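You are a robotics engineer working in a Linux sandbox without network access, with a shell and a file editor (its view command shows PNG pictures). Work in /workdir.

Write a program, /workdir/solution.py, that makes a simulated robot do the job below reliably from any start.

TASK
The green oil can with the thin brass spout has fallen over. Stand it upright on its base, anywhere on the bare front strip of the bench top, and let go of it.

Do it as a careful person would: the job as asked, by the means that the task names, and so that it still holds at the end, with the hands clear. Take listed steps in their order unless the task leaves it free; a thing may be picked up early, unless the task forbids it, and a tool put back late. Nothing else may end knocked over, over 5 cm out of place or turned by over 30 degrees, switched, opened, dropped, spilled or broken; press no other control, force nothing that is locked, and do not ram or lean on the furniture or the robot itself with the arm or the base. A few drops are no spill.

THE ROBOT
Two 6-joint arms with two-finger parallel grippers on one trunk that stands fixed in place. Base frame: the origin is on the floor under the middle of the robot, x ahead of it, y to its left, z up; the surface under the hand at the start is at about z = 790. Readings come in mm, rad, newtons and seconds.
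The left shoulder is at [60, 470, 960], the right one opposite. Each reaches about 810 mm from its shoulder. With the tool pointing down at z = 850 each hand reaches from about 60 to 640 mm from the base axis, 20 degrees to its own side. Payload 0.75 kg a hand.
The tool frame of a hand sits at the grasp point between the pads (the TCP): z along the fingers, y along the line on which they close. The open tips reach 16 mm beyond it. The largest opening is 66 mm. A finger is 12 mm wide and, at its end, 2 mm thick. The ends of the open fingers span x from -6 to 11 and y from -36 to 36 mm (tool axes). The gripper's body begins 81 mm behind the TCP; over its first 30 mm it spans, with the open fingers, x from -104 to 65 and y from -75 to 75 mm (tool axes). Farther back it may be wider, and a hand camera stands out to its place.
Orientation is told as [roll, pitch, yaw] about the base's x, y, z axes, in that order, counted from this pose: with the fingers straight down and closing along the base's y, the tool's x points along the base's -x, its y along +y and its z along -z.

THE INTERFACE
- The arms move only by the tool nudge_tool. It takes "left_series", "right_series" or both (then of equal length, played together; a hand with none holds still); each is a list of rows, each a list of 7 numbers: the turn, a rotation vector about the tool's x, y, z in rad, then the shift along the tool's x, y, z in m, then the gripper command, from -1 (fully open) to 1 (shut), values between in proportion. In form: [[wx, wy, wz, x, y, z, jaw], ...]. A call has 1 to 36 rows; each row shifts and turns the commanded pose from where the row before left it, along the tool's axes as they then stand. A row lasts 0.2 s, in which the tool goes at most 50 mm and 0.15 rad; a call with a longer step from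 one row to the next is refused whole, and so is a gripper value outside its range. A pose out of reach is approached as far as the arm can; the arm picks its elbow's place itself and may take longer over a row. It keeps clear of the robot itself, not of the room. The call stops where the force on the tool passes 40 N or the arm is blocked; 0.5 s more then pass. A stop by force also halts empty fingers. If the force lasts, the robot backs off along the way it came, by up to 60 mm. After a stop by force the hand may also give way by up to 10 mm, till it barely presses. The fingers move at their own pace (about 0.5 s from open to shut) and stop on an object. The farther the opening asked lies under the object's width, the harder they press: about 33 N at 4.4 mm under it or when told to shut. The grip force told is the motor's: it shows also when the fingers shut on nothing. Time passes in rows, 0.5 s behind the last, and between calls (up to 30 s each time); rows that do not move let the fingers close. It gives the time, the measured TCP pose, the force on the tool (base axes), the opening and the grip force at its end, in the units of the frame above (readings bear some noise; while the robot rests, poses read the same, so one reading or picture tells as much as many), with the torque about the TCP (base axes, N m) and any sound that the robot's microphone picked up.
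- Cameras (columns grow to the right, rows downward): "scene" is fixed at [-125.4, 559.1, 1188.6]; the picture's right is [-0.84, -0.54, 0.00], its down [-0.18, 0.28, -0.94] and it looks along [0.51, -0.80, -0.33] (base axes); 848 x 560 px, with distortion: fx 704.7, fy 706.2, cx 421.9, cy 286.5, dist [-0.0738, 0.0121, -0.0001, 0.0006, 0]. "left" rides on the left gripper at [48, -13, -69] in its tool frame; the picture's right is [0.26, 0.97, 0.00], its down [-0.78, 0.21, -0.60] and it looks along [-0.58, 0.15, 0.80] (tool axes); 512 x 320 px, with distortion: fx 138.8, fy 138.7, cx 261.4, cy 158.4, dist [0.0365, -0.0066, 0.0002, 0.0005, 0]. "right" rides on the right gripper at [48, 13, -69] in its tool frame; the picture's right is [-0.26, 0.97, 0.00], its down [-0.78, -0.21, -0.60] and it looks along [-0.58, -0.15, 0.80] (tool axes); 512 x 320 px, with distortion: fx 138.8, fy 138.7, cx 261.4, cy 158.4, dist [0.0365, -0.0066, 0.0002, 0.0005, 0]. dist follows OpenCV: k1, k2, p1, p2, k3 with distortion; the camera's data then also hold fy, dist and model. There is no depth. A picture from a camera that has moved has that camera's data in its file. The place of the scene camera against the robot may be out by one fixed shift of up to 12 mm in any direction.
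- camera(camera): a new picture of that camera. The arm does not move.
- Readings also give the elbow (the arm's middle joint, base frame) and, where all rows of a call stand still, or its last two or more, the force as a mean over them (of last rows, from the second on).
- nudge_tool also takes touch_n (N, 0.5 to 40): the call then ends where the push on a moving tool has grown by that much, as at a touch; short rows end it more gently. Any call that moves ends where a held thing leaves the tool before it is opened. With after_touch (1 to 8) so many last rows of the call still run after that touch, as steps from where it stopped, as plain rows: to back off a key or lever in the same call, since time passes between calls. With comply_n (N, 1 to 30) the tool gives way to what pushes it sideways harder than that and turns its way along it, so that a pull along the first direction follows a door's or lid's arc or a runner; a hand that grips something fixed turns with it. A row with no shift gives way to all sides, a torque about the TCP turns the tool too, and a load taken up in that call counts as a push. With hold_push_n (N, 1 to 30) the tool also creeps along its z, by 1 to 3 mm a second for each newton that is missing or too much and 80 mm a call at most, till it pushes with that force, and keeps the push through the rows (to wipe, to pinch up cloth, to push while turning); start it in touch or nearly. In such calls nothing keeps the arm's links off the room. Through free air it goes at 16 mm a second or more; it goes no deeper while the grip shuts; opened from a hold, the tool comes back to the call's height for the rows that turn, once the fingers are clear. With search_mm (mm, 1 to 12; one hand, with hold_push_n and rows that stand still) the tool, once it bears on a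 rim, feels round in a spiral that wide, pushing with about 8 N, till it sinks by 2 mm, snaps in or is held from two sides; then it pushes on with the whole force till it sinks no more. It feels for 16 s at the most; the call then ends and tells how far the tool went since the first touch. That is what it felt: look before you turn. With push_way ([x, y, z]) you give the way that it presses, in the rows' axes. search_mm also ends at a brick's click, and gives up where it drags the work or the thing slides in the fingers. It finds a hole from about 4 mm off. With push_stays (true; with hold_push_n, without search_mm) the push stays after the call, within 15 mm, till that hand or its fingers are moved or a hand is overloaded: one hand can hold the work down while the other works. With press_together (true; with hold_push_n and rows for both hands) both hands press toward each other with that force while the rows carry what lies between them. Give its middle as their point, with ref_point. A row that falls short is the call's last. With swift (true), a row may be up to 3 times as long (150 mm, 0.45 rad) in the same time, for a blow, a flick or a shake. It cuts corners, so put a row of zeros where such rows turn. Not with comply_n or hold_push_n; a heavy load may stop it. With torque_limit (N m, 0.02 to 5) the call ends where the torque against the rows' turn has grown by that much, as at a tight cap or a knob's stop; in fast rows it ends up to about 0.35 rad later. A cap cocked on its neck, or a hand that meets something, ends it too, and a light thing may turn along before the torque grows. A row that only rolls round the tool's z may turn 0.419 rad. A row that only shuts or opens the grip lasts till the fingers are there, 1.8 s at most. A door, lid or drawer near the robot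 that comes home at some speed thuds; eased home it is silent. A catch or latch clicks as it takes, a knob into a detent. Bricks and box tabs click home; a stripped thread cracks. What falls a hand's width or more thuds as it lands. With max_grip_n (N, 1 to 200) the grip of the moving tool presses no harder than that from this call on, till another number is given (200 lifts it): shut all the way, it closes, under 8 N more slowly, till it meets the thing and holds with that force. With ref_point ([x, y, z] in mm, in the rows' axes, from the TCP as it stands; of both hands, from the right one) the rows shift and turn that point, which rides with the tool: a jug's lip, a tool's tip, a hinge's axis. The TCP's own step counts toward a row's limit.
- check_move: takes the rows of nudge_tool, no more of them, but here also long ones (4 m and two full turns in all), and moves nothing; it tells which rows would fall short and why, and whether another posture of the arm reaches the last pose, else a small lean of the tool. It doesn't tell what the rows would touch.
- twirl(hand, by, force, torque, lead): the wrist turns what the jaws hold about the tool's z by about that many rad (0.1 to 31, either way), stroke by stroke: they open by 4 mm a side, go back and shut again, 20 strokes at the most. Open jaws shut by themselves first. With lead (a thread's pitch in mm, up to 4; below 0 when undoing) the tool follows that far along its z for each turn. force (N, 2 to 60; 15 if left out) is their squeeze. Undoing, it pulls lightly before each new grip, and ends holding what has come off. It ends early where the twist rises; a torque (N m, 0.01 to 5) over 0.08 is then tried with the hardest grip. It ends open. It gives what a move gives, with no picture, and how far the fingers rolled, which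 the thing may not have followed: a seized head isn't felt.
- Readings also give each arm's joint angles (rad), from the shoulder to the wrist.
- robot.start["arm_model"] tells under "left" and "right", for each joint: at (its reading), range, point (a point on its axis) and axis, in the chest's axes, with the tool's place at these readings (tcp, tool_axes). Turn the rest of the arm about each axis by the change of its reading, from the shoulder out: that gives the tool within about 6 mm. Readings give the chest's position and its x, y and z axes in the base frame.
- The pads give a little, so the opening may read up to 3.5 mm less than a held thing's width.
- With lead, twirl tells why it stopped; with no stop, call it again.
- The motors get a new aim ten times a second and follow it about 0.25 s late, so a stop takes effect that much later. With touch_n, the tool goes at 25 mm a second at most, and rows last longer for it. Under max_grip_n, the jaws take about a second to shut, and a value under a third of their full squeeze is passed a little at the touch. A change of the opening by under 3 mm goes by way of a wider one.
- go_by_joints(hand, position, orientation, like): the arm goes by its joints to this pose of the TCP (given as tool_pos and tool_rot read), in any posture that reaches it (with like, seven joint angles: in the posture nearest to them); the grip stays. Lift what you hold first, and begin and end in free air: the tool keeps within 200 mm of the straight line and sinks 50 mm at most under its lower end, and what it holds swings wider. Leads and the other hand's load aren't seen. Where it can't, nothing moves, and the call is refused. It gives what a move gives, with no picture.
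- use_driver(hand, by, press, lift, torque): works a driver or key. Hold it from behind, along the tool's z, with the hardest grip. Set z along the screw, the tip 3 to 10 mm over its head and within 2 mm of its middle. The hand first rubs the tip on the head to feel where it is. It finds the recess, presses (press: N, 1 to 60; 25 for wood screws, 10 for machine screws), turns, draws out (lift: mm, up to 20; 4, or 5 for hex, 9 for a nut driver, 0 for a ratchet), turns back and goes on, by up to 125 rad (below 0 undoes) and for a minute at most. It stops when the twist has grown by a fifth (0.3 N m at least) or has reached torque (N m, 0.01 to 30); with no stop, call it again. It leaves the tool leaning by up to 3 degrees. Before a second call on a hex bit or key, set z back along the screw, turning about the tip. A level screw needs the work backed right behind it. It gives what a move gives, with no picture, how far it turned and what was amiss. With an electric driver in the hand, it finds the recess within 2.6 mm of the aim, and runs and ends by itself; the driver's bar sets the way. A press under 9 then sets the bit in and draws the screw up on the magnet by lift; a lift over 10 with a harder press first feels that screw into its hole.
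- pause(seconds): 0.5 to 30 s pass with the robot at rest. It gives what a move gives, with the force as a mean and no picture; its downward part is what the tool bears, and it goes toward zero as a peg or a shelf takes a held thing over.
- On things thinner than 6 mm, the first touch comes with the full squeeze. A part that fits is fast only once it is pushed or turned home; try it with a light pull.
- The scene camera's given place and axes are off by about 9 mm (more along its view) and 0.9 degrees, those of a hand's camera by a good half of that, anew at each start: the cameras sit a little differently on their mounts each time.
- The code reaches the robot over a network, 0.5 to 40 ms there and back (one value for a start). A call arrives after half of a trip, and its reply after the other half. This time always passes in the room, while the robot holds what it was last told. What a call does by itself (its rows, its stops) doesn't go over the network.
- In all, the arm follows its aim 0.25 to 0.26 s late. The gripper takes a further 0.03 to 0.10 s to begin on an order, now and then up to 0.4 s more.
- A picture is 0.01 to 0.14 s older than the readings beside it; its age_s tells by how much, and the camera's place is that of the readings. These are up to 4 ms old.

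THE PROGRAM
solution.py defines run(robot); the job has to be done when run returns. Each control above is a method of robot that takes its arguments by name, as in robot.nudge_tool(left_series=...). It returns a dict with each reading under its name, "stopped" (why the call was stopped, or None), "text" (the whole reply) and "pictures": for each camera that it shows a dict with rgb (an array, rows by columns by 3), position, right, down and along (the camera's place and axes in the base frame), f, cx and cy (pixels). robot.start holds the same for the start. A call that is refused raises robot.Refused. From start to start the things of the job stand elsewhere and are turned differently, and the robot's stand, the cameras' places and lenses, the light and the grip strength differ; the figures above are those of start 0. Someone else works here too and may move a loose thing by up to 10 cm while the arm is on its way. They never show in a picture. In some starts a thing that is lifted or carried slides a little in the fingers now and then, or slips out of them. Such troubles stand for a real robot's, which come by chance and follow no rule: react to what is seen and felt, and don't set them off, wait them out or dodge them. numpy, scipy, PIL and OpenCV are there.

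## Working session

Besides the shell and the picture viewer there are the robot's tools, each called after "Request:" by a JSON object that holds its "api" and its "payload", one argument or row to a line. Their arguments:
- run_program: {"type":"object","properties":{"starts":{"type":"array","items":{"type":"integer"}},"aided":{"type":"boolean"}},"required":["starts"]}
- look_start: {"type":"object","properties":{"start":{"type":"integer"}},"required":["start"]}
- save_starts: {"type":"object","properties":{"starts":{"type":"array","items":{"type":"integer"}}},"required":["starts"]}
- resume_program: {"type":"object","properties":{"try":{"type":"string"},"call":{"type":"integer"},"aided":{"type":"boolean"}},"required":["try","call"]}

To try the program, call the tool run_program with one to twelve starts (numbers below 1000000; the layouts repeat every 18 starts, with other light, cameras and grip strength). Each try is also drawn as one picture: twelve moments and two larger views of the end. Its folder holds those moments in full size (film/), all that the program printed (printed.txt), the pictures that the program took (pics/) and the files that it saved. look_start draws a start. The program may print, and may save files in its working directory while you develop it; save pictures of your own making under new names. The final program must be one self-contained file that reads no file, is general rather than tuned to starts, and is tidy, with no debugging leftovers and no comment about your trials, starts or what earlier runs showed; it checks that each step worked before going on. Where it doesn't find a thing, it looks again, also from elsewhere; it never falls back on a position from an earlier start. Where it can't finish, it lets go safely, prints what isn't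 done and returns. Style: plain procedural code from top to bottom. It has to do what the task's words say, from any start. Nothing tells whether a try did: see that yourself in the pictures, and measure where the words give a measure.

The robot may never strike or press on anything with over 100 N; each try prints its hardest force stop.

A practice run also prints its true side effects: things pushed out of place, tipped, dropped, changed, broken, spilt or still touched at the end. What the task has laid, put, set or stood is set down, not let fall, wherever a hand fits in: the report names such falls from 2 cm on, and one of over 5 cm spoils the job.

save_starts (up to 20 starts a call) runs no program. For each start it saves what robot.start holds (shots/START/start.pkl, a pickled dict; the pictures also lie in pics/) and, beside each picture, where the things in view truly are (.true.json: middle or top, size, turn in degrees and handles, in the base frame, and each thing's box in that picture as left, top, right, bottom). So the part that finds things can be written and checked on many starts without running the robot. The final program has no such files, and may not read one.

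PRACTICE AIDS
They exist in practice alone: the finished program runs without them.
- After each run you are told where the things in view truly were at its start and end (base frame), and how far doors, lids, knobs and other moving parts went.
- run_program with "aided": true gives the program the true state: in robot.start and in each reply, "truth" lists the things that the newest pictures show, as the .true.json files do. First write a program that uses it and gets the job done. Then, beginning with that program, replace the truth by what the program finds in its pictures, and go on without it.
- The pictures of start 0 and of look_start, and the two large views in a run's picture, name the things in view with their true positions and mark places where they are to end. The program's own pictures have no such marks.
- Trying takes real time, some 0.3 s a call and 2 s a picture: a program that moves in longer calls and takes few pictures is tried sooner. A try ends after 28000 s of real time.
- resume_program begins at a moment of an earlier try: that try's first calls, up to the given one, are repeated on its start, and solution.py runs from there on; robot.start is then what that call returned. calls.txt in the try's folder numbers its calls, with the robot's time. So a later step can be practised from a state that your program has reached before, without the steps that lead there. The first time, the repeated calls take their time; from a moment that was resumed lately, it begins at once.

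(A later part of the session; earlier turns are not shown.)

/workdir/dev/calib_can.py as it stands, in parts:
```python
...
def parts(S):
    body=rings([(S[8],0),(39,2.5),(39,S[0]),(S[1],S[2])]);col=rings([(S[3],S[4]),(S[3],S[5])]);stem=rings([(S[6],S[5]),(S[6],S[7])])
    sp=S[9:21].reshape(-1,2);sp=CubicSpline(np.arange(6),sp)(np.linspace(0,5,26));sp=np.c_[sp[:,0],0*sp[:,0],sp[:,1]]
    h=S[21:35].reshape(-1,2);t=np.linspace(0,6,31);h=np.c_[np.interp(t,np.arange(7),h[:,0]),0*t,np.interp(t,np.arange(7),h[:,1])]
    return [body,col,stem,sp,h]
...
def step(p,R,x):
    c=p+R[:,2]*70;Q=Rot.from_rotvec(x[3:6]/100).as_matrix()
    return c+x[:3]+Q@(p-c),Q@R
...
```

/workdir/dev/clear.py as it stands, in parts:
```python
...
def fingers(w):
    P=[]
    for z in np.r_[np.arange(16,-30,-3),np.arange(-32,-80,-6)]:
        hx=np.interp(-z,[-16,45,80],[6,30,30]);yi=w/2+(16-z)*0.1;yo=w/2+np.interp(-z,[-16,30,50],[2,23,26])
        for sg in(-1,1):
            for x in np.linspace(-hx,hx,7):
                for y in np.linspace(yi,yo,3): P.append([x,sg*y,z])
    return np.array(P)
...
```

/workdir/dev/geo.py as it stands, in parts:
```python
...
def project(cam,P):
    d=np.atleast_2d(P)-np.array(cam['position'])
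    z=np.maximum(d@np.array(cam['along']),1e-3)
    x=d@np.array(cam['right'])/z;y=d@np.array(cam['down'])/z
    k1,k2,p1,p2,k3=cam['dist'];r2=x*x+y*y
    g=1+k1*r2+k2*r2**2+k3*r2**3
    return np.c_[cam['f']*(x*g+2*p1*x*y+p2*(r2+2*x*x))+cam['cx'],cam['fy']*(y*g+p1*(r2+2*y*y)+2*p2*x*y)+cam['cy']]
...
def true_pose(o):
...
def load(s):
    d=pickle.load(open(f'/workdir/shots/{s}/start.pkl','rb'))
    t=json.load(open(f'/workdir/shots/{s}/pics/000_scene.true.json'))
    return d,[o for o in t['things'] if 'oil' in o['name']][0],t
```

View /workdir/dev/m.png

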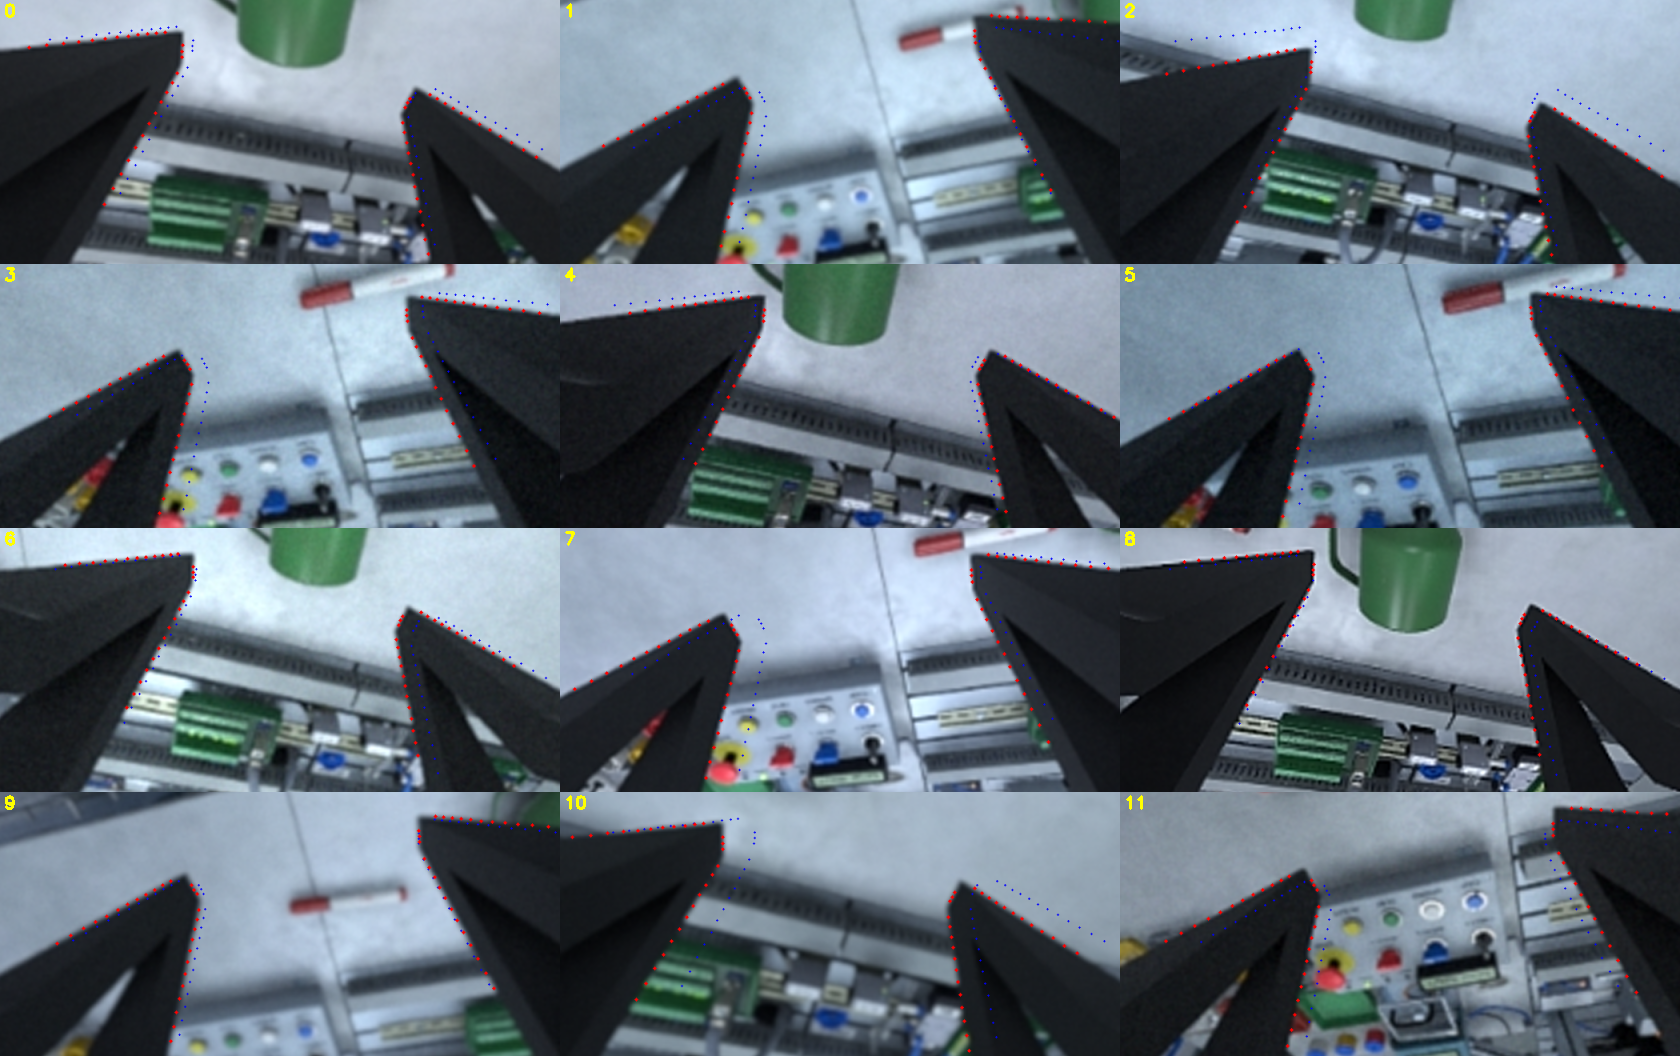

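```bash
cd /workdir/dev; cat > p1_vision.py <<'E'
"""Stand the fallen oil can upright on the front strip of the bench.

Lengths are in mm, in the base frame. A pose is a pair (position, rotation matrix).
The can's frame has its origin in the middle of the base, z up its axis and x toward the handle.
"""
import cv2
import numpy as np
from scipy.interpolate import CubicSpline
from scipy.ndimage import gaussian_filter1d, map_coordinates
from scipy.spatial.transform import Rotation

BENCH_Z = 790.0
UP = np.array([0.0, 0.0, 1.0])

# The can's shape: (radius, height) of its round parts, (x, height) along its thin parts.
RADIUS = 38.5
BODY = np.array([[36.1, 0.0], [RADIUS, 2.5], [RADIUS, 69.3], [14.1, 100.6]])
COLLAR = np.array([[19.5, 98.5], [19.5, 111.0]])
STEM = np.array([[8.3, 111.0], [8.3, 132.0]])
SPOUT = np.array([[-3.7, 135.4], [-15.4, 155.3], [-34.6, 171.5], [-61.4, 180.8], [-90.9, 183.1], [-118.8, 181.5]])
HANDLE = np.array([[19.5, 106.4], [48.5, 103.2], [61.9, 93.8], [62.9, 69.3], [62.9, 37.5], [55.8, 26.1], [40.8, 19.6]])
LEVER = np.array([[8.0, 127.0], [25.0, 131.0], [45.0, 128.0], [62.0, 120.0]])

# Edges of an open finger that its hand's camera sees against the background (tool axes, +y finger).
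FINGER_EDGES = [([6.95, 35.57, 16.43], [13.38, 48.64, -14.69], np.linspace(0.08, 1, 12)),
                ([6.01, 33.0, 16.58], [-2.56, 33.0, 16.71], np.linspace(0.3, 0.7, 3)),
                ([-2.56, 33.0, 16.71], [-16.13, 36.59, -21.37], np.linspace(0.08, 1, 12))]


# ---------------------------------------------------------------- geometry

def unit(v):
    return v / (np.linalg.norm(v, axis=-1, keepdims=True) + 1e-12)


def turn(rotvec):
    return Rotation.from_rotvec(rotvec).as_matrix()


def rotvec(R):
    return Rotation.from_matrix(R).as_rotvec()


def chain(a, b):
    return a[0] + a[1] @ b[0], a[1] @ b[1]


def invert(a):
    return -a[1].T @ a[0], a[1].T


def place(pose, points):
    return pose[0] + points @ pose[1].T


def apart(a, b):
    """Distance in mm and angle in rad between two poses."""
    return np.linalg.norm(a[0] - b[0]), np.linalg.norm(rotvec(a[1] @ b[1].T))


def lying_axes(heading, roll):
    """Axes of a can that lies with its top toward the heading; at roll 0 its handle points up."""
    axis = np.array([np.cos(heading), np.sin(heading), 0.0])
    handle = turn(axis * roll) @ UP
    return np.c_[handle, np.cross(axis, handle), axis]


def rings(profile):
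    a = np.linspace(0, 2 * np.pi, 60, endpoint=False)
    return np.concatenate([np.c_[r * np.cos(a), r * np.sin(a), np.full(60, z)] for r, z in profile])


def in_can_plane(xz):
    return np.c_[xz[:, 0], np.zeros(len(xz)), xz[:, 1]]


ROUND_PARTS = [rings(BODY), rings(COLLAR), rings(STEM)]
SPOUT_LINE = in_can_plane(CubicSpline(np.arange(6), SPOUT)(np.linspace(0, 5, 26)))
HANDLE_LINE = in_can_plane(np.array([np.interp(np.linspace(0, 6, 31), np.arange(7), c) for c in HANDLE.T]).T)


# ---------------------------------------------------------------- pictures

def make_view(picture, shift=None):
    """A picture's lens data, camera pose and colour maps; shift corrects the camera's mount."""
    pose = np.array(picture["position"], float), Rotation.from_matrix(
        np.array([picture["right"], picture["down"], picture["along"]], float).T).as_matrix()
    if shift is not None:
        pose = chain(pose, shift)
    image = np.asarray(picture["rgb"], np.float32)
    some = image[::3, ::3].reshape(-1, 3)
    level = some.mean(1)
    grey = some[(level >= np.percentile(level, 65)) & (level <= np.percentile(level, 97))] + 1
    white = np.median(grey / grey.mean(1, keepdims=True), 0) * np.median(grey.mean(1))
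    image = cv2.GaussianBlur(image, (0, 0), 0.6) / white
    r, g, b = image[..., 0], image[..., 1], image[..., 2]
    return {"pose": pose, "focal": np.array([picture["f"], picture.get("fy", picture["f"])]),
            "centre": np.array([picture["cx"], picture["cy"]]),
            "dist": np.array(picture.get("dist", np.zeros(5)), float), "size": np.array(image.shape[1::-1]),
            "image": image, "green": g - np.maximum(r, b), "brass": np.minimum(r, g) - b, "light": image.mean(2)}


def project(view, points):
    local = (np.asarray(points) - view["pose"][0]) @ view["pose"][1]
    depth = np.maximum(local[..., 2], 1.0)
    x, y = local[..., 0] / depth, local[..., 1] / depth
    k1, k2, p1, p2, k3 = view["dist"]
    r2 = np.minimum(x * x + y * y, 6.0)
    gain = 1 + k1 * r2 + k2 * r2 ** 2 + k3 * r2 ** 3
    xy = np.clip(x * y, -3, 3)
    bent = np.stack([x * gain + 2 * p1 * xy + p2 * (r2 + 2 * np.minimum(x * x, 6)),
                     y * gain + 2 * p2 * xy + p1 * (r2 + 2 * np.minimum(y * y, 6))], -1)
    return bent * view["focal"] + view["centre"]


def sight_line(view, pixel):
    flat = ((np.asarray(pixel, float) - view["centre"]) / view["focal"]).reshape(1, 1, 2)
    x, y = cv2.undistortPoints(flat, np.eye(3), view["dist"]).ravel()
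    return unit(view["pose"][1] @ [x, y, 1.0])


def in_picture(view, pixels, margin=3):
    return np.all((pixels >= margin) & (pixels <= view["size"] - 1 - margin), axis=-1)


def sample(image, pixels):
    return map_coordinates(image, [pixels[..., 1], pixels[..., 0]], order=1, mode="nearest")


def across(pixels, normals, offsets):
    return pixels[:, None] + normals[:, None] * offsets[None, :, None]


def normals_of(tangents):
    return unit(tangents[:, ::-1] * [1, -1])


def peak_offset(values, index, offsets):
    """Sub-sample place of the peak at the given index in each row."""
    rows = np.arange(len(values))
    a, b, c = values[rows, index - 1], values[rows, index], values[rows, index + 1]
    return offsets[index] + 0.25 * np.clip((a - c) / np.minimum(a - 2 * b + c, -1e-9), -2, 2)


def robust_step(misses, scale, prior):
    """One Gauss-Newton step over six numbers; misses and prior give residuals for a trial step."""
    def linear(f):
        now = f(np.zeros(6))
        return now, np.array([(f(0.05 * e) - now) / 0.05 for e in np.eye(6)]).T
    r, J = linear(misses)
    s, K = linear(prior)
    w = 1 / (1 + (r / scale) ** 2)
    return -np.linalg.solve(J.T @ (J * w[:, None]) + K.T @ K + 0.01 * np.eye(6), J.T @ (w * r) + K.T @ s)


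def fit_mount(picture, tool):
    """How the hand camera truly sits against its given place, from the outline of the open fingers."""
    view = make_view(picture)
    given = chain(invert(tool), view["pose"])
    points, ahead, inner = [], [], []
    for side in ([1, 1, 1], [1, -1, 1]):
        for a, b, shares in FINGER_EDGES:
            for share in shares:
                points.append((a + share * np.subtract(b, a)) * side)
                ahead.append(points[-1] + unit(np.subtract(b, a)) * side)
                inner.append(np.multiply([2, 38, 0], side))
    points, ahead, inner = np.array(points), np.array(ahead), np.array(inner, float)

    def seen(x, which):
        return project(dict(view, pose=chain(given, (x[:3], turn(x[3:] / 100)))), which)

    def outline(x):
        pixels = seen(x, points)
        normals = normals_of(seen(x, ahead) - pixels)
        return pixels, normals * np.sign(((pixels - seen(x, inner)) * normals).sum(1))[:, None]

    log_light = np.log(view["light"] + 0.05)
    best, x = -np.inf, np.zeros(6)
    slide = np.stack(np.meshgrid(np.arange(-12, 13, 1.5), np.arange(-12, 13, 1.5)), -1).reshape(-1, 2)
    for depth in np.arange(-24, 25, 3.0):
        normals = outline(np.array([0, 0, depth, 0, 0, 0]))[1]
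        shifts = np.c_[slide, np.full(len(slide), depth)]
        pixels = seen(np.zeros(6), points - (shifts @ given[1].T)[:, None])
        contrast = np.clip(sample(log_light, pixels + 2 * normals) - sample(log_light, pixels - 2 * normals), -1, 1)
        if contrast.sum(1).max() > best:
            best, x = contrast.sum(1).max(), np.r_[shifts[contrast.sum(1).argmax()], 0, 0, 0]

    good = 0.0
    for reach in (5, 4, 3, 3, 2, 2):
        pixels, normals = outline(x)
        offsets = np.arange(-reach - 3, reach + 3.1, 0.5)
        light = sample(view["light"], across(pixels, normals, offsets))
        rise = gaussian_filter1d(light, 1.0, order=1, axis=1, mode="nearest")
        index = 6 + np.argmax(rise[:, 6:-6], 1)
        rows = np.arange(len(index))
        found = light[rows, index + 5] > np.maximum(2 * light[rows, index - 5], 0.3)
        if found.sum() < 15:
            return (np.zeros(3), np.eye(3)), 0.0
        edge = pixels + peak_offset(rise, index, offsets)[:, None] * normals

        def misses(step):
            return ((seen(x + step, points) - edge) * normals).sum(1)[found]
        x = x + robust_step(misses, reach / 5, lambda step: (x + step) * [0.15, 0.15, 0.07, 1, 1, 1])
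        good = np.sum(np.abs(misses(np.zeros(6))) < 0.5) / len(points)
    return (x[:3], turn(x[3:] / 100)), good


def hidden_by_can(points, eye):
    """Which points (can frame) the round parts hide from the eye."""
    way = points[:, None] + unit(eye - points)[:, None] * np.arange(2, 130, 3.0)[None, :, None]
    radius = np.interp(way[..., 2], [0, 0.1, 69.3, 98.4, 98.5, 111, 111.1, 132, 132.1],
                       [0, RADIUS, RADIUS, 16, 19.5, 19.5, 8.3, 8.3, 0])
    return np.any(np.hypot(way[..., 0], way[..., 1]) < radius - 1, 1)


def depth_inside(hull, pixels):
    return np.array([cv2.pointPolygonTest(hull, (float(x), float(y)), True) for x, y in pixels])


def trace_can(view, can, reach):
    """Find the outlines of body, collar and stem and the middle lines of spout and handle near a pose.

    Gives, for the model points in sight: part number, point, image normal, image match, whether found."""
    eye = (view["pose"][0] - can[0]) @ can[1]
    shapes = [project(view, place(can, part)).astype(np.float32) for part in ROUND_PARTS]
    hulls = [cv2.convexHull(shape) for shape in shapes]
    traced = []
    for part in range(5):
        if part < 3:
            loop = cv2.convexHull(shapes[part], returnPoints=False).ravel()
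            loop = np.r_[loop, loop[0]]
            line, flat = ROUND_PARTS[part][loop], shapes[part][loop]
            length = np.r_[0, np.cumsum(np.linalg.norm(np.diff(flat, axis=0), axis=1) + 1e-6)]
            at = np.interp(np.linspace(0, length[-1], (70, 36, 16)[part], endpoint=False), length, np.arange(len(loop)))
        else:
            line = SPOUT_LINE if part == 3 else HANDLE_LINE
            flat = project(view, place(can, line))
            at = np.arange(len(line) - 1) + 0.5
        first = np.minimum(at.astype(int), len(line) - 2)
        points = line[first] + (at - first)[:, None] * (line[first + 1] - line[first])
        pixels = project(view, place(can, points))
        normals = normals_of(flat[first + 1] - flat[first])
        shown = in_picture(view, pixels) & ~hidden_by_can(points, eye)
        for other in ([1], [2], [1], [0, 1, 2], [0, 1, 2])[part]:
            shown &= depth_inside(hulls[other], pixels) < (-2 if part < 3 else -4)
        if part == 2:
            shown &= points[:, 2] < STEM[1, 1] - 2
        colour = view["green" if part in (0, 4) else "brass"]
        rows = np.arange(len(points))
        if part < 3:
            normals *= np.sign(((pixels - shapes[part].mean(0)) * normals).sum(1))[:, None]
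            offsets = np.arange(-reach - 3, reach + 3.1, 0.5)
            strip = across(pixels, normals, offsets)
            tone, light = sample(colour, strip), sample(view["light"], strip)
            fall = -gaussian_filter1d(tone, 1.2, order=1, axis=1, mode="nearest")
            index = 6 + np.argmax(fall[:, 6:-6], 1)
            offset = peak_offset(fall, index, offsets)
            found = (fall[rows, index] > 0.004) & (tone[rows, index + 5] < 0.4 * tone[rows, index - 5])
            found &= fall[rows, index] >= np.maximum(fall[rows, index - 1], fall[rows, index + 1])
            # Where something black borders the outline it may be a finger in front of the can.
            shown &= np.where(found, light[rows, index + 5], light[:, len(offsets) // 2]) > 0.2
        else:
            offsets = np.arange(-reach - 14, reach + 14.1, 0.5)
            strip = across(pixels, normals, offsets)
            tone = sample(colour, strip)
            index = 28 + np.argmax(tone[:, 28:-28], 1)
            low = tone < 0.3 * tone[rows, index][:, None]
            columns = np.arange(len(offsets))
            left = np.where(low & (columns < index[:, None]), columns, -1).max(1)
            right = np.where(low & (columns > index[:, None]), columns, len(offsets)).min(1)
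            found = (tone[rows, index] > 0.03) & (left >= 0) & (right < len(offsets))
            offset = offsets[0] + 0.25 * (left + right)
            shown &= found | (sample(view["light"], pixels) > 0.2)
        match = pixels + offset[:, None] * normals
        found &= in_picture(view, match, 2)
        traced.append([a[shown] for a in (np.full(len(points), part), points, normals, match, found)])
    return [np.concatenate(column) for column in zip(*traced)]


def fit_can(view, can, reaches=(14, 12, 10, 8, 6, 5, 4, 3, 3), lying=False):
    """Draw a guessed pose onto the can in the picture. Gives the pose and a quality from 0 to 1."""
    def moved(step):
        middle, spin = can[0] + 70 * can[1][:, 2], turn(step[3:] / 100)
        return middle + step[:3] + spin @ (can[0] - middle), spin @ can[1]

    def prior(step):
        position, axes = moved(step)
        resting = [(position[2] + 50 * axes[2, 2] - BENCH_Z - RADIUS) / 15, axes[2, 2] / 0.15]
        return np.r_[0.2 * step, np.multiply(resting, lying)]

    for reach in reaches:
        part, points, normals, match, found = trace_can(view, can, reach)
        if found.sum() < 15:
            return can, 0.0

        def misses(step):
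            return ((project(view, place(moved(step), points)) - match) * normals).sum(1)[found]
        can = moved(robust_step(misses, reach / 3, prior))
    hit = found & (np.abs(((project(view, place(can, points)) - match) * normals).sum(1)) < 1.3)
    groups = ((part == 0, 35), ((part == 1) | (part == 2), 8), (part >= 3, 12))
    shares = [hit[group].sum() / max(group.sum(), least) for group, least in groups]
    return can, float(np.dot(shares, [0.5, 0.2, 0.3]))


def search_can(view):
    """Look for the can, lying or standing, anywhere on the bench. Gives the pose and its quality."""
    green = view["green"] / (view["light"] + 0.1) > 0.1
    brass = view["brass"] / (view["light"] + 0.1) > 0.15
    count, _, stats, middles = cv2.connectedComponentsWithStats(green.astype(np.uint8))
    far_green, far_brass = (cv2.distanceTransform((~m).astype(np.uint8), cv2.DIST_L2, 3) for m in (green, brass))
    angles = np.linspace(0, 2 * np.pi, 24, endpoint=False)
    tries = np.array([lying_axes(h, r) for h in angles for r in angles] + [turn(UP * h) for h in angles])
    marks = [(far_brass, np.array([[0, 0, 105.0], [0, 0, 120.0]])), (far_brass, SPOUT_LINE[::3]),
             (far_green, HANDLE_LINE[4:26:3])]
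    guesses = []
    for blob in 1 + np.argsort(-stats[1:, cv2.CC_STAT_AREA])[:6]:
        way = sight_line(view, middles[blob])
        if way[2] > -0.1:
            continue
        middle = view["pose"][0] + way * (BENCH_Z + RADIUS + 3 - view["pose"][0][2]) / way[2]
        scale = view["focal"][0] / ((middle - view["pose"][0]) @ view["pose"][1][:, 2])
        if not (0.2 < stats[blob, cv2.CC_STAT_AREA] / (6500 * scale ** 2) < 3.5 and 100 < middle[0] < 700):
            continue
        bases = middle - 46 * tries[:, :, 2]
        costs = np.zeros(len(tries))
        for distance, points in marks:
            pixels = project(view, bases[:, None] + np.einsum("nij,kj->nki", tries, points))
            miss = np.minimum(sample(distance, pixels) / scale, 30)
            costs += np.where(in_picture(view, pixels, 0), miss, 12).mean(1)
        picked = []
        for i in np.argsort(costs):
            if len(picked) < 4 and all(np.trace(tries[i] @ tries[j].T) < 2.5 for j in picked):
                picked.append(i)
                guesses.append((costs[i], (bases[i], tries[i]), scale))
    best = None, 0.0
    for _, guess, scale in sorted(guesses, key=lambda g: g[0])[:6]:
        reaches = np.maximum(np.round(scale * np.array([16, 14, 12, 10, 8, 6, 4, 3, 2, 0, 0])), 3)
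        can, quality = fit_can(view, guess, reaches, lying=guess[1][2, 2] < 0.5)
        if quality > best[1] and abs(can[0][2] + 45 * can[1][2, 2] - BENCH_Z - 42) < 45:
            best = can, quality
        if best[1] > 0.9:
            break
    return best

E
cat > test_find.py <<'E'
from p1_vision import *
import geo,kin,os,time,sys
np.set_printoptions(suppress=True,linewidth=220,precision=0)
for s in sorted(map(int,os.listdir('../shots'))):
    d,o,t=geo.load(s);T=geo.true_pose(o);line=f'{s:3d}'
    for h in('scene','left','right'):
        sh=None;t0=time.time()
        if h!='scene':
            sh,g=fit_mount(d['pictures'][h],kin.pose(d,h));line+=f' m{g:.2f}'
        c,q=search_can(make_view(d['pictures'][h],sh))
        line+=f' {h[0]} q={q:.2f} '+(f'{str(c[0]+70*c[1][:,2]-T[0]-70*T[1][:,2]):17s} {np.degrees(apart(c,T)[1]):5.1f}' if c else ' '*23)+f' {time.time()-t0:.1f}s |'
    print(line)
E
OMP_NUM_THREADS=1 python3 test_find.py
```

```text
  0 s q=0.85 [9. 3. 4.]          0.9 1.1s | m0.89 l q=0.96 [-2.  1. -5.]       2.8 0.5s | m0.93 r q=0.00                         0.4s |
  1 s q=0.86 [  5. -14.  -1.]    1.2 1.1s | m0.89 l q=0.99 [ 5.  0. -4.]       7.7 0.4s | m0.91 r q=0.92 [ 27.  -4. -14.]    2.7 0.4s |
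  2 s q=0.85 [17.  5. 12.]       0.9 1.1s | m0.69 l q=0.89 [-0. -7. -5.]       6.5 1.3s | m0.94 r q=0.98 [38.  7. -9.]       4.2 0.6s |
  3 s q=0.87 [20.  3. -8.]       0.2 1.0s | m0.74 l q=0.99 [ 7. 14. -8.]       3.9 0.5s | m0.65 r q=0.31 [ 415. -552.    7.] 142.6 0.6s |
  4 s q=0.79 [-5. -0. -1.]       0.4 0.7s | m0.98 l q=0.94 [16. 16. -3.]       2.8 0.7s | m0.96 r q=0.93 [-11.   7.   4.]    4.4 0.5s |
  5 s q=0.79 [-13.   7. -12.]    0.9 0.9s | m0.91 l q=0.94 [ 2.  1. -5.]       5.2 0.5s | m0.85 r q=0.98 [ -7.  -3. -11.]    6.1 0.5s |
  6 s q=0.80 [-10.  11.   2.]    0.9 0.8s | m0.89 l q=0.97 [ 8.  9. -7.]       4.5 0.5s | m0.98 r q=0.95 [  3.  -3. -18.]    6.5 0.5s |
  7 s q=0.72 [ 1.  3. -6.]       2.8 0.8s | m0.89 l q=0.93 [  7.  13. -18.]    7.9 0.4s | m0.94 r q=0.47 [ 0.  8. -4.]      35.8 1.1s |
  8 s q=0.85 [-24.  10.  -8.]    2.2 1.3s | m0.72 l q=0.98 [ 3. -5. -3.]       5.9 0.6s | m0.96 r q=0.24 [19. 13. -3.]     129.6 0.9s |
  9 s q=0.73 [-13.  11.   2.]    1.4 0.8s | m0.87 l q=0.98 [15. 10. -4.]       2.2 0.6s | m0.96 r q=0.34 [ 297. -518.   -4.]  47.0 0.9s |
 10 s q=0.71 [23. 16. -6.]       1.1 0.8s | m0.74 l q=0.86 [ -7. -10.   1.]   68.0 1.2s | m0.94 r q=0.95 [17.  9. -0.]       2.3 0.4s |
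 11 s q=0.76 [-10.  20.  -4.]    0.9 0.9s | m0.76 l q=0.97 [ 12. -19.  -3.]    9.4 0.6s | m0.94 r q=0.66 [  4.  -3. -10.]   45.1 1.0s |
 12 s q=0.97 [16. -5.  1.]       1.6 0.3s | m0.93 l q=0.99 [ 0. -5. -1.]       4.6 0.8s | m0.98 r q=0.97 [-0.  6. -4.]       2.1 0.4s |
 13 s q=0.57 [71. 32. 44.]       3.4 0.9s | m0.96 l q=0.96 [20. 16. -5.]       8.0 0.5s | m0.93 r q=0.33 [ 16.  26. -12.]   26.3 0.9s |
 14 s q=0.79 [ -8.   4. -21.]    1.7 1.2s | m0.83 l q=0.99 [ 2. -7. -7.]       6.9 0.8s | m0.98 r q=0.26 [35.  7.  1.]     111.4 0.7s |
 15 s q=0.75 [-15.  -3.  16.]    1.3 0.8s | m0.78 l q=0.50 [ 3.  2. -9.]      97.4 1.5s | m0.96 r q=0.85 [ 2.  7. -4.]       2.5 1.1s |
 16 s q=0.61 [-13.  16.  -4.]    0.6 0.9s | m0.85 l q=0.99 [-2.  2. -5.]       5.1 0.9s | m0.83 r q=0.46 [ 313. -532.   17.]  27.6 1.3s |
 17 s q=0.44 [ 0. -2. 22.]      20.1 0.8s | m0.89 l q=0.90 [ -1.   4. -10.]   16.0 1.3s | m0.93 r q=0.94 [ 2.  0. -9.]       1.8 0.6s |
 18 s q=0.82 [23. -0. 11.]       1.3 0.8s | m0.91 l q=0.89 [-5.  1. -9.]      19.8 1.3s | m0.89 r q=0.27 [38. -3. 20.]      84.7 0.7s |
 19 s q=0.88 [ -3. -10.   3.]    0.8 0.7s | m0.83 l q=0.97 [ 0.  8. -1.]       7.7 0.4s | m0.89 r q=0.95 [ 17.  -7. -18.]    3.6 0.5s |
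 20 s q=0.19 [-15.  12.  15.]   35.7 1.3s | m0.80 l q=0.59 [ 2. -6.  3.]       5.8 1.2s | m0.93 r q=0.91 [34.  5. -1.]       4.5 0.5s |
 21 s q=0.91 [ -0. -12.  -3.]    1.3 0.3s | m0.89 l q=1.00 [ 6. 13. -4.]       6.6 0.7s | m0.83 r q=0.29 [ 415. -559.   17.] 140.8 0.6s |
 22 s q=0.65 [-15.  14.   6.]    1.4 0.8s | m0.91 l q=0.98 [ 8. 12. -0.]       4.2 0.7s | m0.93 r q=0.96 [-17.   5.  -3.]    5.4 0.4s |
 23 s q=0.80 [-15.   7.  -9.]    0.7 0.7s | m0.91 l q=0.97 [ 2. -0. -6.]       4.7 0.4s | m0.93 r q=0.95 [-20.  -7. -20.]    7.2 0.6s |
 24 s q=0.81 [11.  0. 15.]       1.5 0.7s | m0.91 l q=0.93 [ 9. 12. -6.]       3.6 0.5s | m0.96 r q=0.51 [ -3.  -3. -16.]   53.3 0.7s |
 25 s q=0.79 [-11. -13.   7.]    2.2 0.7s | m0.93 l q=0.99 [  5.  18. -13.]    4.1 0.4s | m0.87 r q=0.87 [-15.   0.  -2.]    2.7 1.1s |
 26 s q=0.88 [-10.  -3.  -8.]    1.8 1.0s | m0.72 l q=0.40 [326. -34. -19.]  120.5 1.3s | m0.91 r q=0.37 [  9. -39.  31.]   95.3 0.6s |
 27 s q=0.67 [-2. 10.  2.]       0.9 0.9s | m0.85 l q=0.99 [12. 10. -2.]       3.0 0.5s | m0.94 r q=0.33 [ 1. 14. 16.]      72.8 0.8s |
 28 s q=0.92 [ -1. -32.  10.]    1.3 0.3s | m0.81 l q=0.73 [-7. -8.  2.]      11.8 1.2s | m0.93 r q=0.97 [18.  8. -1.]       1.1 0.6s |
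 29 s q=0.74 [ -9.   5. -14.]    0.5 0.9s | m0.56 l q=0.43 [ 18. -28.   1.]   37.4 0.6s | m0.91 r q=0.78 [  6.  -5. -11.]    2.7 0.9s |
 30 s q=0.74 [ -0. -15.   4.]    1.7 1.1s | m0.93 l q=0.90 [ 1. -6. -3.]       4.2 1.1s | m0.94 r q=0.89 [ 5.  5. -2.]       1.9 1.2s |
 31 s q=0.78 [-20.  10. -14.]    1.3 0.8s | m0.89 l q=0.97 [13. 15. -4.]       1.8 0.6s | m0.96 r q=0.99 [25.  8. -2.]       5.1 0.4s |
 32 s q=0.80 [-3. 12.  6.]       0.8 1.2s | m0.81 l q=0.99 [  2.  -6. -10.]   10.0 0.8s | m0.93 r q=0.30 [38. -8. 11.]     103.9 0.9s |
 33 s q=0.71 [6. 3. 2.]          0.9 0.8s | m0.81 l q=0.52 [ 2.  3. -6.]      95.4 1.2s | m0.93 r q=0.94 [  5.  12. -12.]    1.7 0.8s |
 34 s q=0.80 [-13.  -6.   4.]    2.2 1.1s | m0.87 l q=0.98 [-1.  2. -4.]       5.8 1.0s | m0.91 r q=0.43 [ 18. -22.  38.]   91.1 1.2s |
 35 s q=0.77 [-5. 31.  9.]       0.6 0.9s | m0.94 l q=0.99 [-2.  7. -3.]       4.2 0.7s | m0.89 r q=0.96 [ 3. -1. -7.]       1.4 0.7s |
 43 s q=0.83 [ -2.   4. -12.]    2.8 0.9s | m0.87 l q=0.85 [ 3.  8. -7.]       8.0 1.4s | m0.91 r q=0.67 [-6.  5.  3.]      63.7 0.9s |
 61 s q=0.78 [14. -8. -7.]       3.6 0.8s | m0.87 l q=0.95 [ 1. 10. -4.]       4.8 0.5s | m0.94 r q=0.57 [-8.  6.  3.]      24.9 0.9s |
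```

```bash
cd /workdir/dev; cat > p2_motion.py <<'E'

# ---------------------------------------------------------------- the arm

JOINTS = [0, 1, 3, 4, 5, 6]          # the readings list one joint that is fixed
TOOL_DOWN = np.diag([-1.0, 1.0, -1.0])
OPEN = 66.0


def tool_pose(reply, hand):
    return (np.array(reply[hand + "_tool_pos"], float),
            Rotation.from_euler("xyz", reply[hand + "_tool_rot"]).as_matrix() @ TOOL_DOWN)


def make_arm(robot, hand):
    """All that is known of one arm: its joints' geometry, its readings and what it was last told."""
    model = robot.start["arm_model"][hand]
    chest = np.array(robot.start["chest position"], float), np.array(robot.start["chest axes"], float).T
    arm = {"robot": robot, "hand": hand, "opening": OPEN, "mount": None,
           "zero": np.array(model["at"])[JOINTS], "range": np.array(model["range"])[JOINTS],
           "points": place(chest, np.array(model["point"])[JOINTS]),
           "axes": unit(np.array(model["axis"])[JOINTS] @ chest[1].T),
           "tcp": chain(chest, (np.array(model["tcp"]), Rotation.from_matrix(np.array(model["tool_axes"]).T).as_matrix())),
           "play": np.array([[3, 16, 8, 2, 4, 2]] * 2) / 1000}
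    take_readings(arm, robot.start)
    arm["aim"] = arm["pose"]
    return arm


def take_readings(arm, reply):
    hand = arm["hand"]
    arm["pose"] = tool_pose(reply, hand)
    arm["joints"] = np.array(reply[hand + "_joint angles"])[JOINTS]
    arm["width"] = reply[hand + "_grip_width"]


def forward(arm, joints):
    """The tool's pose, the Jacobian and the joints' places at these joint angles."""
    frame, points, axes = (np.zeros(3), np.eye(3)), [], []
    for point, axis, spin in zip(arm["points"], arm["axes"], turn(arm["axes"] * (joints - arm["zero"])[:, None])):
        points.append(place(frame, point))
        axes.append(frame[1] @ axis)
        frame = chain(frame, (point - spin @ point, spin))
    tool, points, axes = chain(frame, arm["tcp"]), np.array(points), np.array(axes)
    return tool, np.r_[np.cross(axes, tool[0] - points).T, axes.T], points


def joint_change(jacobian, start, goal, damping=4.0):
    weights = np.array([1, 1, 1, 200, 200, 200])
    J = jacobian * weights[:, None]
    error = np.r_[goal[0] - start[0], rotvec(goal[1] @ start[1].T)] * weights
    return np.linalg.solve(J.T @ J + damping * np.eye(6), J.T @ error)


def solve_joints(arm, goal, joints):
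    """Joint angles for a pose, found from nearby ones; also the Jacobian and whether they get there."""
    for _ in range(25):
        tool, jacobian, _ = forward(arm, joints)
        distance, angle = apart(tool, goal)
        if distance < 0.1 and angle < 0.001:
            return joints, jacobian, True
        step = joint_change(jacobian, tool, goal)
        joints = joints + step / max(1.0, np.abs(step).max() / 0.4)
    return joints, jacobian, False


def between(a, b, share):
    return a[0] + share * (b[0] - a[0]), turn(share * rotvec(b[1] @ a[1].T)) @ a[1]


def line(a, b, step=15.0, swing=0.08):
    distance, angle = apart(a, b)
    count = int(max(1, np.ceil(distance / step), np.ceil(angle / swing)))
    return [between(a, b, (i + 1) / count) for i in range(count)]


def send(arm, aims, **options):
    """Play commanded poses as rows. Gives why the call was stopped, or None."""
    rows, aim = [], arm["aim"]
    for goal in aims:
        for pose in line(aim, goal, 45.0, 0.14):
            shift, spin = chain(invert(aim), pose)
            rows.append([*map(float, rotvec(spin)), *map(float, shift / 1000), float(1 - 2 * arm["opening"] / OPEN)])
            aim = pose
    for first in range(0, len(rows), 36):
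        reply = arm["robot"].nudge_tool(**{arm["hand"] + "_series": rows[first:first + 36]}, **options)
        take_readings(arm, reply)
        if reply["stopped"]:
            arm["aim"] = arm["pose"]
            return reply["stopped"]
    arm["aim"] = aim
    return None


def follow(arm, poses, **options):
    """Go through poses, leading each joint by the play that its friction causes in that direction."""
    joints, jacobian, _ = solve_joints(arm, arm["pose"], arm["joints"])
    lead = joint_change(jacobian, arm["pose"], arm["aim"], 300.0)
    mark, start, travel, aims = joints, joints, np.zeros(6), []
    for pose in poses:
        joints, jacobian, _ = solve_joints(arm, pose, joints)
        change = joints - mark
        rising, falling = change > 0.0015, change < -0.0015
        lead = np.where(rising, np.maximum(lead, arm["play"][0]), np.where(falling, np.minimum(lead, -arm["play"][1]), lead))
        lead = np.clip(lead, -0.06, 0.06)
        travel = np.where(rising | falling, np.where(travel * change > 0, travel, 0) + change, travel)
        mark = np.where(rising | falling, joints, mark)
        offset = jacobian @ lead
        aims.append((pose[0] + offset[:3], turn(offset[3:]) @ pose[1]))
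    stopped = send(arm, aims + aims[-1:], **options)
    if not stopped:
        lag = joint_change(jacobian, arm["pose"], arm["aim"], 300.0)
        for side, sign in enumerate((1, -1)):
            learnt = np.clip(0.4 * arm["play"][side] + 0.6 * 0.85 * sign * lag, 0, 0.04)
            arm["play"][side] = np.where(sign * travel > 0.03, learnt, arm["play"][side])
    return stopped


def go_to(arm, goal, step=15.0, within=4.0):
    """Move straight to a pose and correct what the soft joints leave over."""
    for _ in range(4):
        stopped = follow(arm, line(arm["pose"], goal, step))
        distance, angle = apart(arm["pose"], goal)
        if stopped or (distance < within and angle < within / 100):
            return stopped
    return None


def set_opening(arm, opening, **options):
    arm["opening"] = opening
    return send(arm, [arm["aim"]] * 3, **options)


def hand_view(arm):
    return make_view(arm["robot"].camera(camera=arm["hand"])["pictures"][arm["hand"]], arm["mount"])

E
cat > hook.py <<'E'

# ---- development hooks
import pickle as _pk
np.set_printoptions(suppress=True, precision=1, linewidth=200)
_T = {}
def _true_pose(o):
    c=np.array(o['centre']);h=np.array(o['handles'][0]);d=h-c
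    yaw=np.radians(o['yaw']);t=np.radians(o['tilt']);best=None
    for az in np.radians(np.arange(0,360,1.0)):
        a=np.array([np.cos(az)*np.sin(t),np.sin(az)*np.sin(t),np.cos(t)])
        x=d-(d@a)*a;x/=np.linalg.norm(x)
        e=abs(d@a+33)+(abs(np.angle(np.exp(1j*(np.arctan2(x[1],x[0])-yaw))))*90*np.hypot(x[0],x[1]))
        if best is None or e<best[0]: best=(e,a,x)
    e,a,x=best
    return c-93*a+30.5*x,np.c_[x,np.cross(a,x),a]
def _truth(reply):
    for o in reply.get('truth') or []:
        if o['name']=='oil can': _T['can']=o
_take=take_readings
def take_readings(arm,reply):
    _take(arm,reply);_truth(reply);h=arm['hand'];_T['r']=reply
_send=send
def send(arm,aims,**k):
    s=_send(arm,aims,**k);r=_T['r'];h=arm['hand'];o=_T.get('can')
    print(f"   t={r['t']} n={len(aims)} {h[0]} p={arm['pose'][0]} lag={arm['aim'][0]-arm['pose'][0]} F={r[h+'_wrist_force']} w={arm['width']}/{r[h+'_finger_force']} q={np.degrees(arm['joints']).round(0)}",s or '',r.get('sound') or '',(o['centre'],o['yaw'],o['tilt'],o['handles'][0][2]) if o else '')
    return s
E
cat > exp.py <<'E'

def collar_grasp(th,be,depth,zc=105,flip=False):
    th,be=np.radians([th,be]);n=np.array([np.cos(th),np.sin(th),0])
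    z=-(np.cos(be)*n+np.sin(be)*UP);x=(np.cos(be)*UP-np.sin(be)*n)*(-1 if flip else 1)
    R=np.c_[x,np.cross(z,x),z]
    return np.array([0,0,zc])-R@[2,0,depth],R
def handle_grasp(be,depth,zc,flip):
    p,R=collar_grasp(90,be,depth,zc,flip);return p+[62.9,0,0],R
def run(robot):
    arm=make_arm(robot,'left')
    arm['mount'],g=fit_mount(robot.start['pictures']['left'],arm['pose']);print(arm['mount'][0],g)
    can=_true_pose(_T['can'])
    G,op=MODE
    for back in [90,50,25,10,0]:
        goal=chain(can,chain(G,(np.array([0,0,-back]),np.eye(3))))
        if back==25: arm['opening']=op
        go_to(arm,goal,15 if back>30 else 5,2);print('err',arm['pose'][0]-goal[0],np.degrees(apart(arm['pose'],goal)[1]),arm['play']*1000)
        c,q=fit_can(hand_view(arm),can);print(back,'q',q,c[0]-can[0],np.degrees(rotvec(c[1]@can[1].T)));can=c if q>0.5 else can
    set_opening(arm,0)
    def look():
        nonlocal held
        c,q=fit_can(hand_view(arm),chain(arm['pose'],held));held=chain(invert(arm['pose']),c)
        d=chain(G,held);print('held q',q,d[0]+105*d[1][:,2],np.degrees(rotvec(d[1])),'axis',c[1][:,2]*100);robot.camera(camera='scene')
        return c
    held=chain(invert(arm['pose']),can);c=look()
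    goal=arm['pose'][0]+[0,0,25],arm['pose'][1];go_to(arm,goal,5);c=look()
    T0=arm['pose'];Q=rotvec(turn(np.cross(c[1][:,2],UP)/np.linalg.norm(np.cross(c[1][:,2],UP))*np.arccos(c[1][2,2])))
    E=turn(Q)@T0[1];az=np.arctan2(E[1,2],E[0,2]);E=turn(UP*(np.radians(AZ)-az))@E
    Tend=np.array([360,130,790+G[0][2]+25]),E
    for s in [.25,.5,.75,1]:
        go_to(arm,between(T0,Tend,s),10);c=look()
    for i in range(10):
        follow(arm,line(arm['pose'],(arm['pose'][0]-[0,0,4],arm['pose'][1]),2))
    look();send(arm,[arm['pose']]);set_opening(arm,op);look()
    go_to(arm,chain(arm['pose'],(np.array([0,0,-60]),np.eye(3))),5)
E
cat p1_vision.py p2_motion.py hook.py exp.py > ../solution.py; echo "MODE=(handle_grasp(25,5,68,True),16);AZ=-90" >> ../solution.py
cat > last.sh <<'E'
#!/bin/bash
d=$(ls -d /workdir/runs/* | tail -${1:-1} | head -1); echo $d; cut -c1-${2:-260} $d/printed.txt
E
chmod +x last.sh; python3 -c "
import sys;sys.path.insert(0,'..')
from solution import *
import pickle,geo,types
d,o,t=geo.load(0);rb=types.SimpleNamespace(start=d);arm=make_arm(rb,'left');can=geo.true_pose(o)
for G,AZ in [(handle_grasp(25,5,68,True),-90),(handle_grasp(25,5,68,True),-50),(handle_grasp(25,5,68,True),0),(handle_grasp(25,5,68,False),-50),(collar_grasp(135,10,6),-50)]:
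    g=chain(can,G);q=arm['joints']
    for p in line(arm['pose'],g): q,_,ok=solve_joints(arm,p,q)
    print(ok,np.degrees(q))
    E=turn(np.cross(can[1][:,2],UP)*np.pi/2)@g[1];az=np.arctan2(E[1,2],E[0,2]);E=turn(UP*(np.radians(AZ)-az))@E
    for p in line(g,(np.array([360,130,880]),E))[::3]: q,_,ok=solve_joints(arm,p,q);print('  ',ok,np.degrees(q),(p[1]@G[1].T)[:,2]*100)
"
```

```text
True [ 68.3  39.7  81.2 -30.6  64.8 -91. ]
   True [ 66.8  38.3  82.4 -27.4  63.1 -90.8] [-98.3 -18.4   2.8]
   True [ 62.3  34.2  86.3 -17.5  57.8 -90.8] [-93.8 -29.9  17.4]
   True [ 57.5  30.4  90.5  -6.3  52.5 -92.6] [-86.3 -38.4  32.9]
   True [ 52.4  27.2  95.1   6.5  47.7 -96.6] [-76.1 -43.2  48.4]
   True [  47.3   24.6  100.    21.4   43.9 -103.1] [-63.8 -44.2  63.1]
   True [  42.4   22.8  104.9   38.1   41.8 -111.7] [-50.  -41.3  76.1]
   True [  37.7   21.7  109.9   55.7   42.  -121.3] [-35.6 -34.6  86.8]
   True [  33.5   21.4  114.9   72.6   44.5 -130.3] [-21.3 -24.5  94.6]
   True [  30.    21.8  119.7   87.9   49.  -137.5] [ -7.8 -11.6  99. ]
True [ 68.3  39.7  81.2 -30.6  64.8 -91. ]
   True [ 67.2  38.3  82.8 -28.7  62.7 -88.9] [-98.1 -19.2   0.8]
   True [ 64.1  33.9  88.1 -23.   55.8 -82.7] [-93.6 -33.8  10.1]
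   True [ 60.9  29.6  93.7 -17.1  48.1 -77.4] [-86.4 -45.7  21.4]
   True [ 57.7  25.7  99.7 -10.6  39.6 -73.2] [-76.9 -54.1  34. ]
   True [ 54.7  22.1 105.8  -2.6  30.7 -70.9] [-65.7 -58.8  47.2]
   True [ 51.8  19.1 111.9   9.2  21.6 -72.5] [-53.5 -59.3  60.2]
   True [ 49.4  16.7 117.8  32.5  13.3 -85.6] [-40.9 -55.6  72.4]
   True [  47.6   15.   123.4   88.2    9.4 -130.7] [-28.6 -48.   82.9]
   True [  46.5   14.2  128.5  138.1   14.8 -169.6] [-17.4 -36.9  91.3]
   True [  46.3   14.1  132.9  159.7   23.9 -179.2] [ -7.9 -22.9  97. ]
   True [  47.1   14.8  136.5  172.8   33.5 -179.1] [-0.5 -6.8 99.8]
True [ 68.3  39.7  81.2 -30.6  64.8 -91. ]
   True [ 68.4  40.2  80.3 -31.   66.7 -95.2] [-99.6  -8.3  -1.5]
   True [  68.9   41.6   78.   -33.2   71.7 -107. ] [-99.6   8.3   1. ]
   True [  69.6   42.8   76.7  -36.1   75.7 -118.3] [-96.9  24.1   6.1]
   True [  70.4   43.5   76.6  -39.6   78.5 -129.2] [-91.4  38.2  13.5]
   True [  71.2   43.7   77.6  -43.6   80.2 -139.6] [-83.7  49.7  23. ]
   True [  72.    43.4   79.9  -48.    80.7 -149.6] [-74.   58.2  33.8]
   True [  72.8   42.5   83.2  -52.6   80.3 -159.2] [-62.9  63.1  45.5]
   True [  73.4   41.1   87.4  -57.4   78.9 -168.3] [-51.   64.1  57.4]
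   True [  73.8   39.3   92.2  -62.4   76.8 -177.1] [-39.   61.2  68.8]
   True [  73.9   37.    97.5  -67.6   74.1 -185.7] [-27.5  54.5  79.2]
   True [  73.7   34.5  102.9  -72.8   70.8 -194.3] [-17.2  44.5  87.9]
   True [  73.1   31.5  108.4  -78.2   67.  -203. ] [-8.6 31.6 94.5]
   True [  72.1   28.3  113.5  -83.4   62.8 -212.1] [-2.1 16.6 98.6]
   True [  70.5   24.8  118.1  -88.3   57.9 -221.9] [  1.7   0.3 100. ]
True [ 67.9  39.7  80.8 -30.5  65.   88.3]
   True [ 66.8  38.3  82.4 -28.5  62.9  90.5] [-98.1 -19.2   0.8]
   True [ 63.7  33.9  87.6 -22.8  56.1  96.7] [-93.6 -33.8  10.1]
   True [ 60.6  29.7  93.4 -16.9  48.3 102. ] [-86.4 -45.7  21.4]
   True [ 57.4  25.7  99.4 -10.3  39.9 106.2] [-76.9 -54.1  34. ]
   True [ 54.4  22.1 105.5  -2.2  31.  108.6] [-65.7 -58.8  47.2]
   True [ 51.6  19.1 111.7   9.7  21.9 106.9] [-53.5 -59.3  60.2]
   True [ 49.2  16.7 117.6  32.9  13.5  94. ] [-40.9 -55.6  72.4]
   True [ 47.4  15.1 123.2  87.6   9.5  49.7] [-28.6 -48.   82.9]
   True [ 46.3  14.2 128.4 137.7  14.8  10.8] [-17.4 -36.9  91.3]
   True [ 46.2  14.1 132.8 159.5  23.9   1. ] [ -7.9 -22.9  97. ]
   True [ 47.1  14.8 136.5 172.7  33.6   1. ] [-0.5 -6.8 99.8]
True [ 55.4  14.  131.  111.3   5.6 -43.3]
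   True [ 54.   14.  131.6 118.3   8.4 -47.4] [-98.3 -18.3   3.1]
   True [ 50.3  14.3 133.4 128.   16.8 -47.8] [-93.7 -29.5  18.7]
   True [ 47.1  15.2 135.1 134.2  25.1 -44.2] [-85.9 -37.5  34.9]
   True [ 44.8  16.6 136.7 139.8  33.3 -39.3] [-75.3 -41.7  50.9]
   True [ 43.3  18.3 138.1 145.6  41.1 -33.5] [-62.4 -42.   65.9]
   True [ 42.8  20.2 139.2 151.8  48.3 -27. ] [-48.1 -38.4  78.8]
   True [ 43.3  22.  140.  158.6  54.7 -19.6] [-33.  -31.   89.2]
   True [ 44.6  23.5 140.4 166.1  59.9 -11.6] [-18.1 -20.2  96.2]
   True [ 46.7  24.6 140.4 174.4  63.5  -2.9] [-4.2 -6.7 99.7]
```

```bash
cd /workdir/dev; sed -i 's/np.array(\[360,130,790+G\[0\]\[2\]+25\])/np.array([TX,130,790+G[0][2]+25])/' exp.py; cat p1_vision.py p2_motion.py hook.py exp.py > ../solution.py; echo "MODE=(handle_grasp(25,5,68,True),16);AZ=-90;TX=415" >> ../solution.py; printf 'print("\\n"*0)\n' >/dev/null
```

```text
(no output)
```

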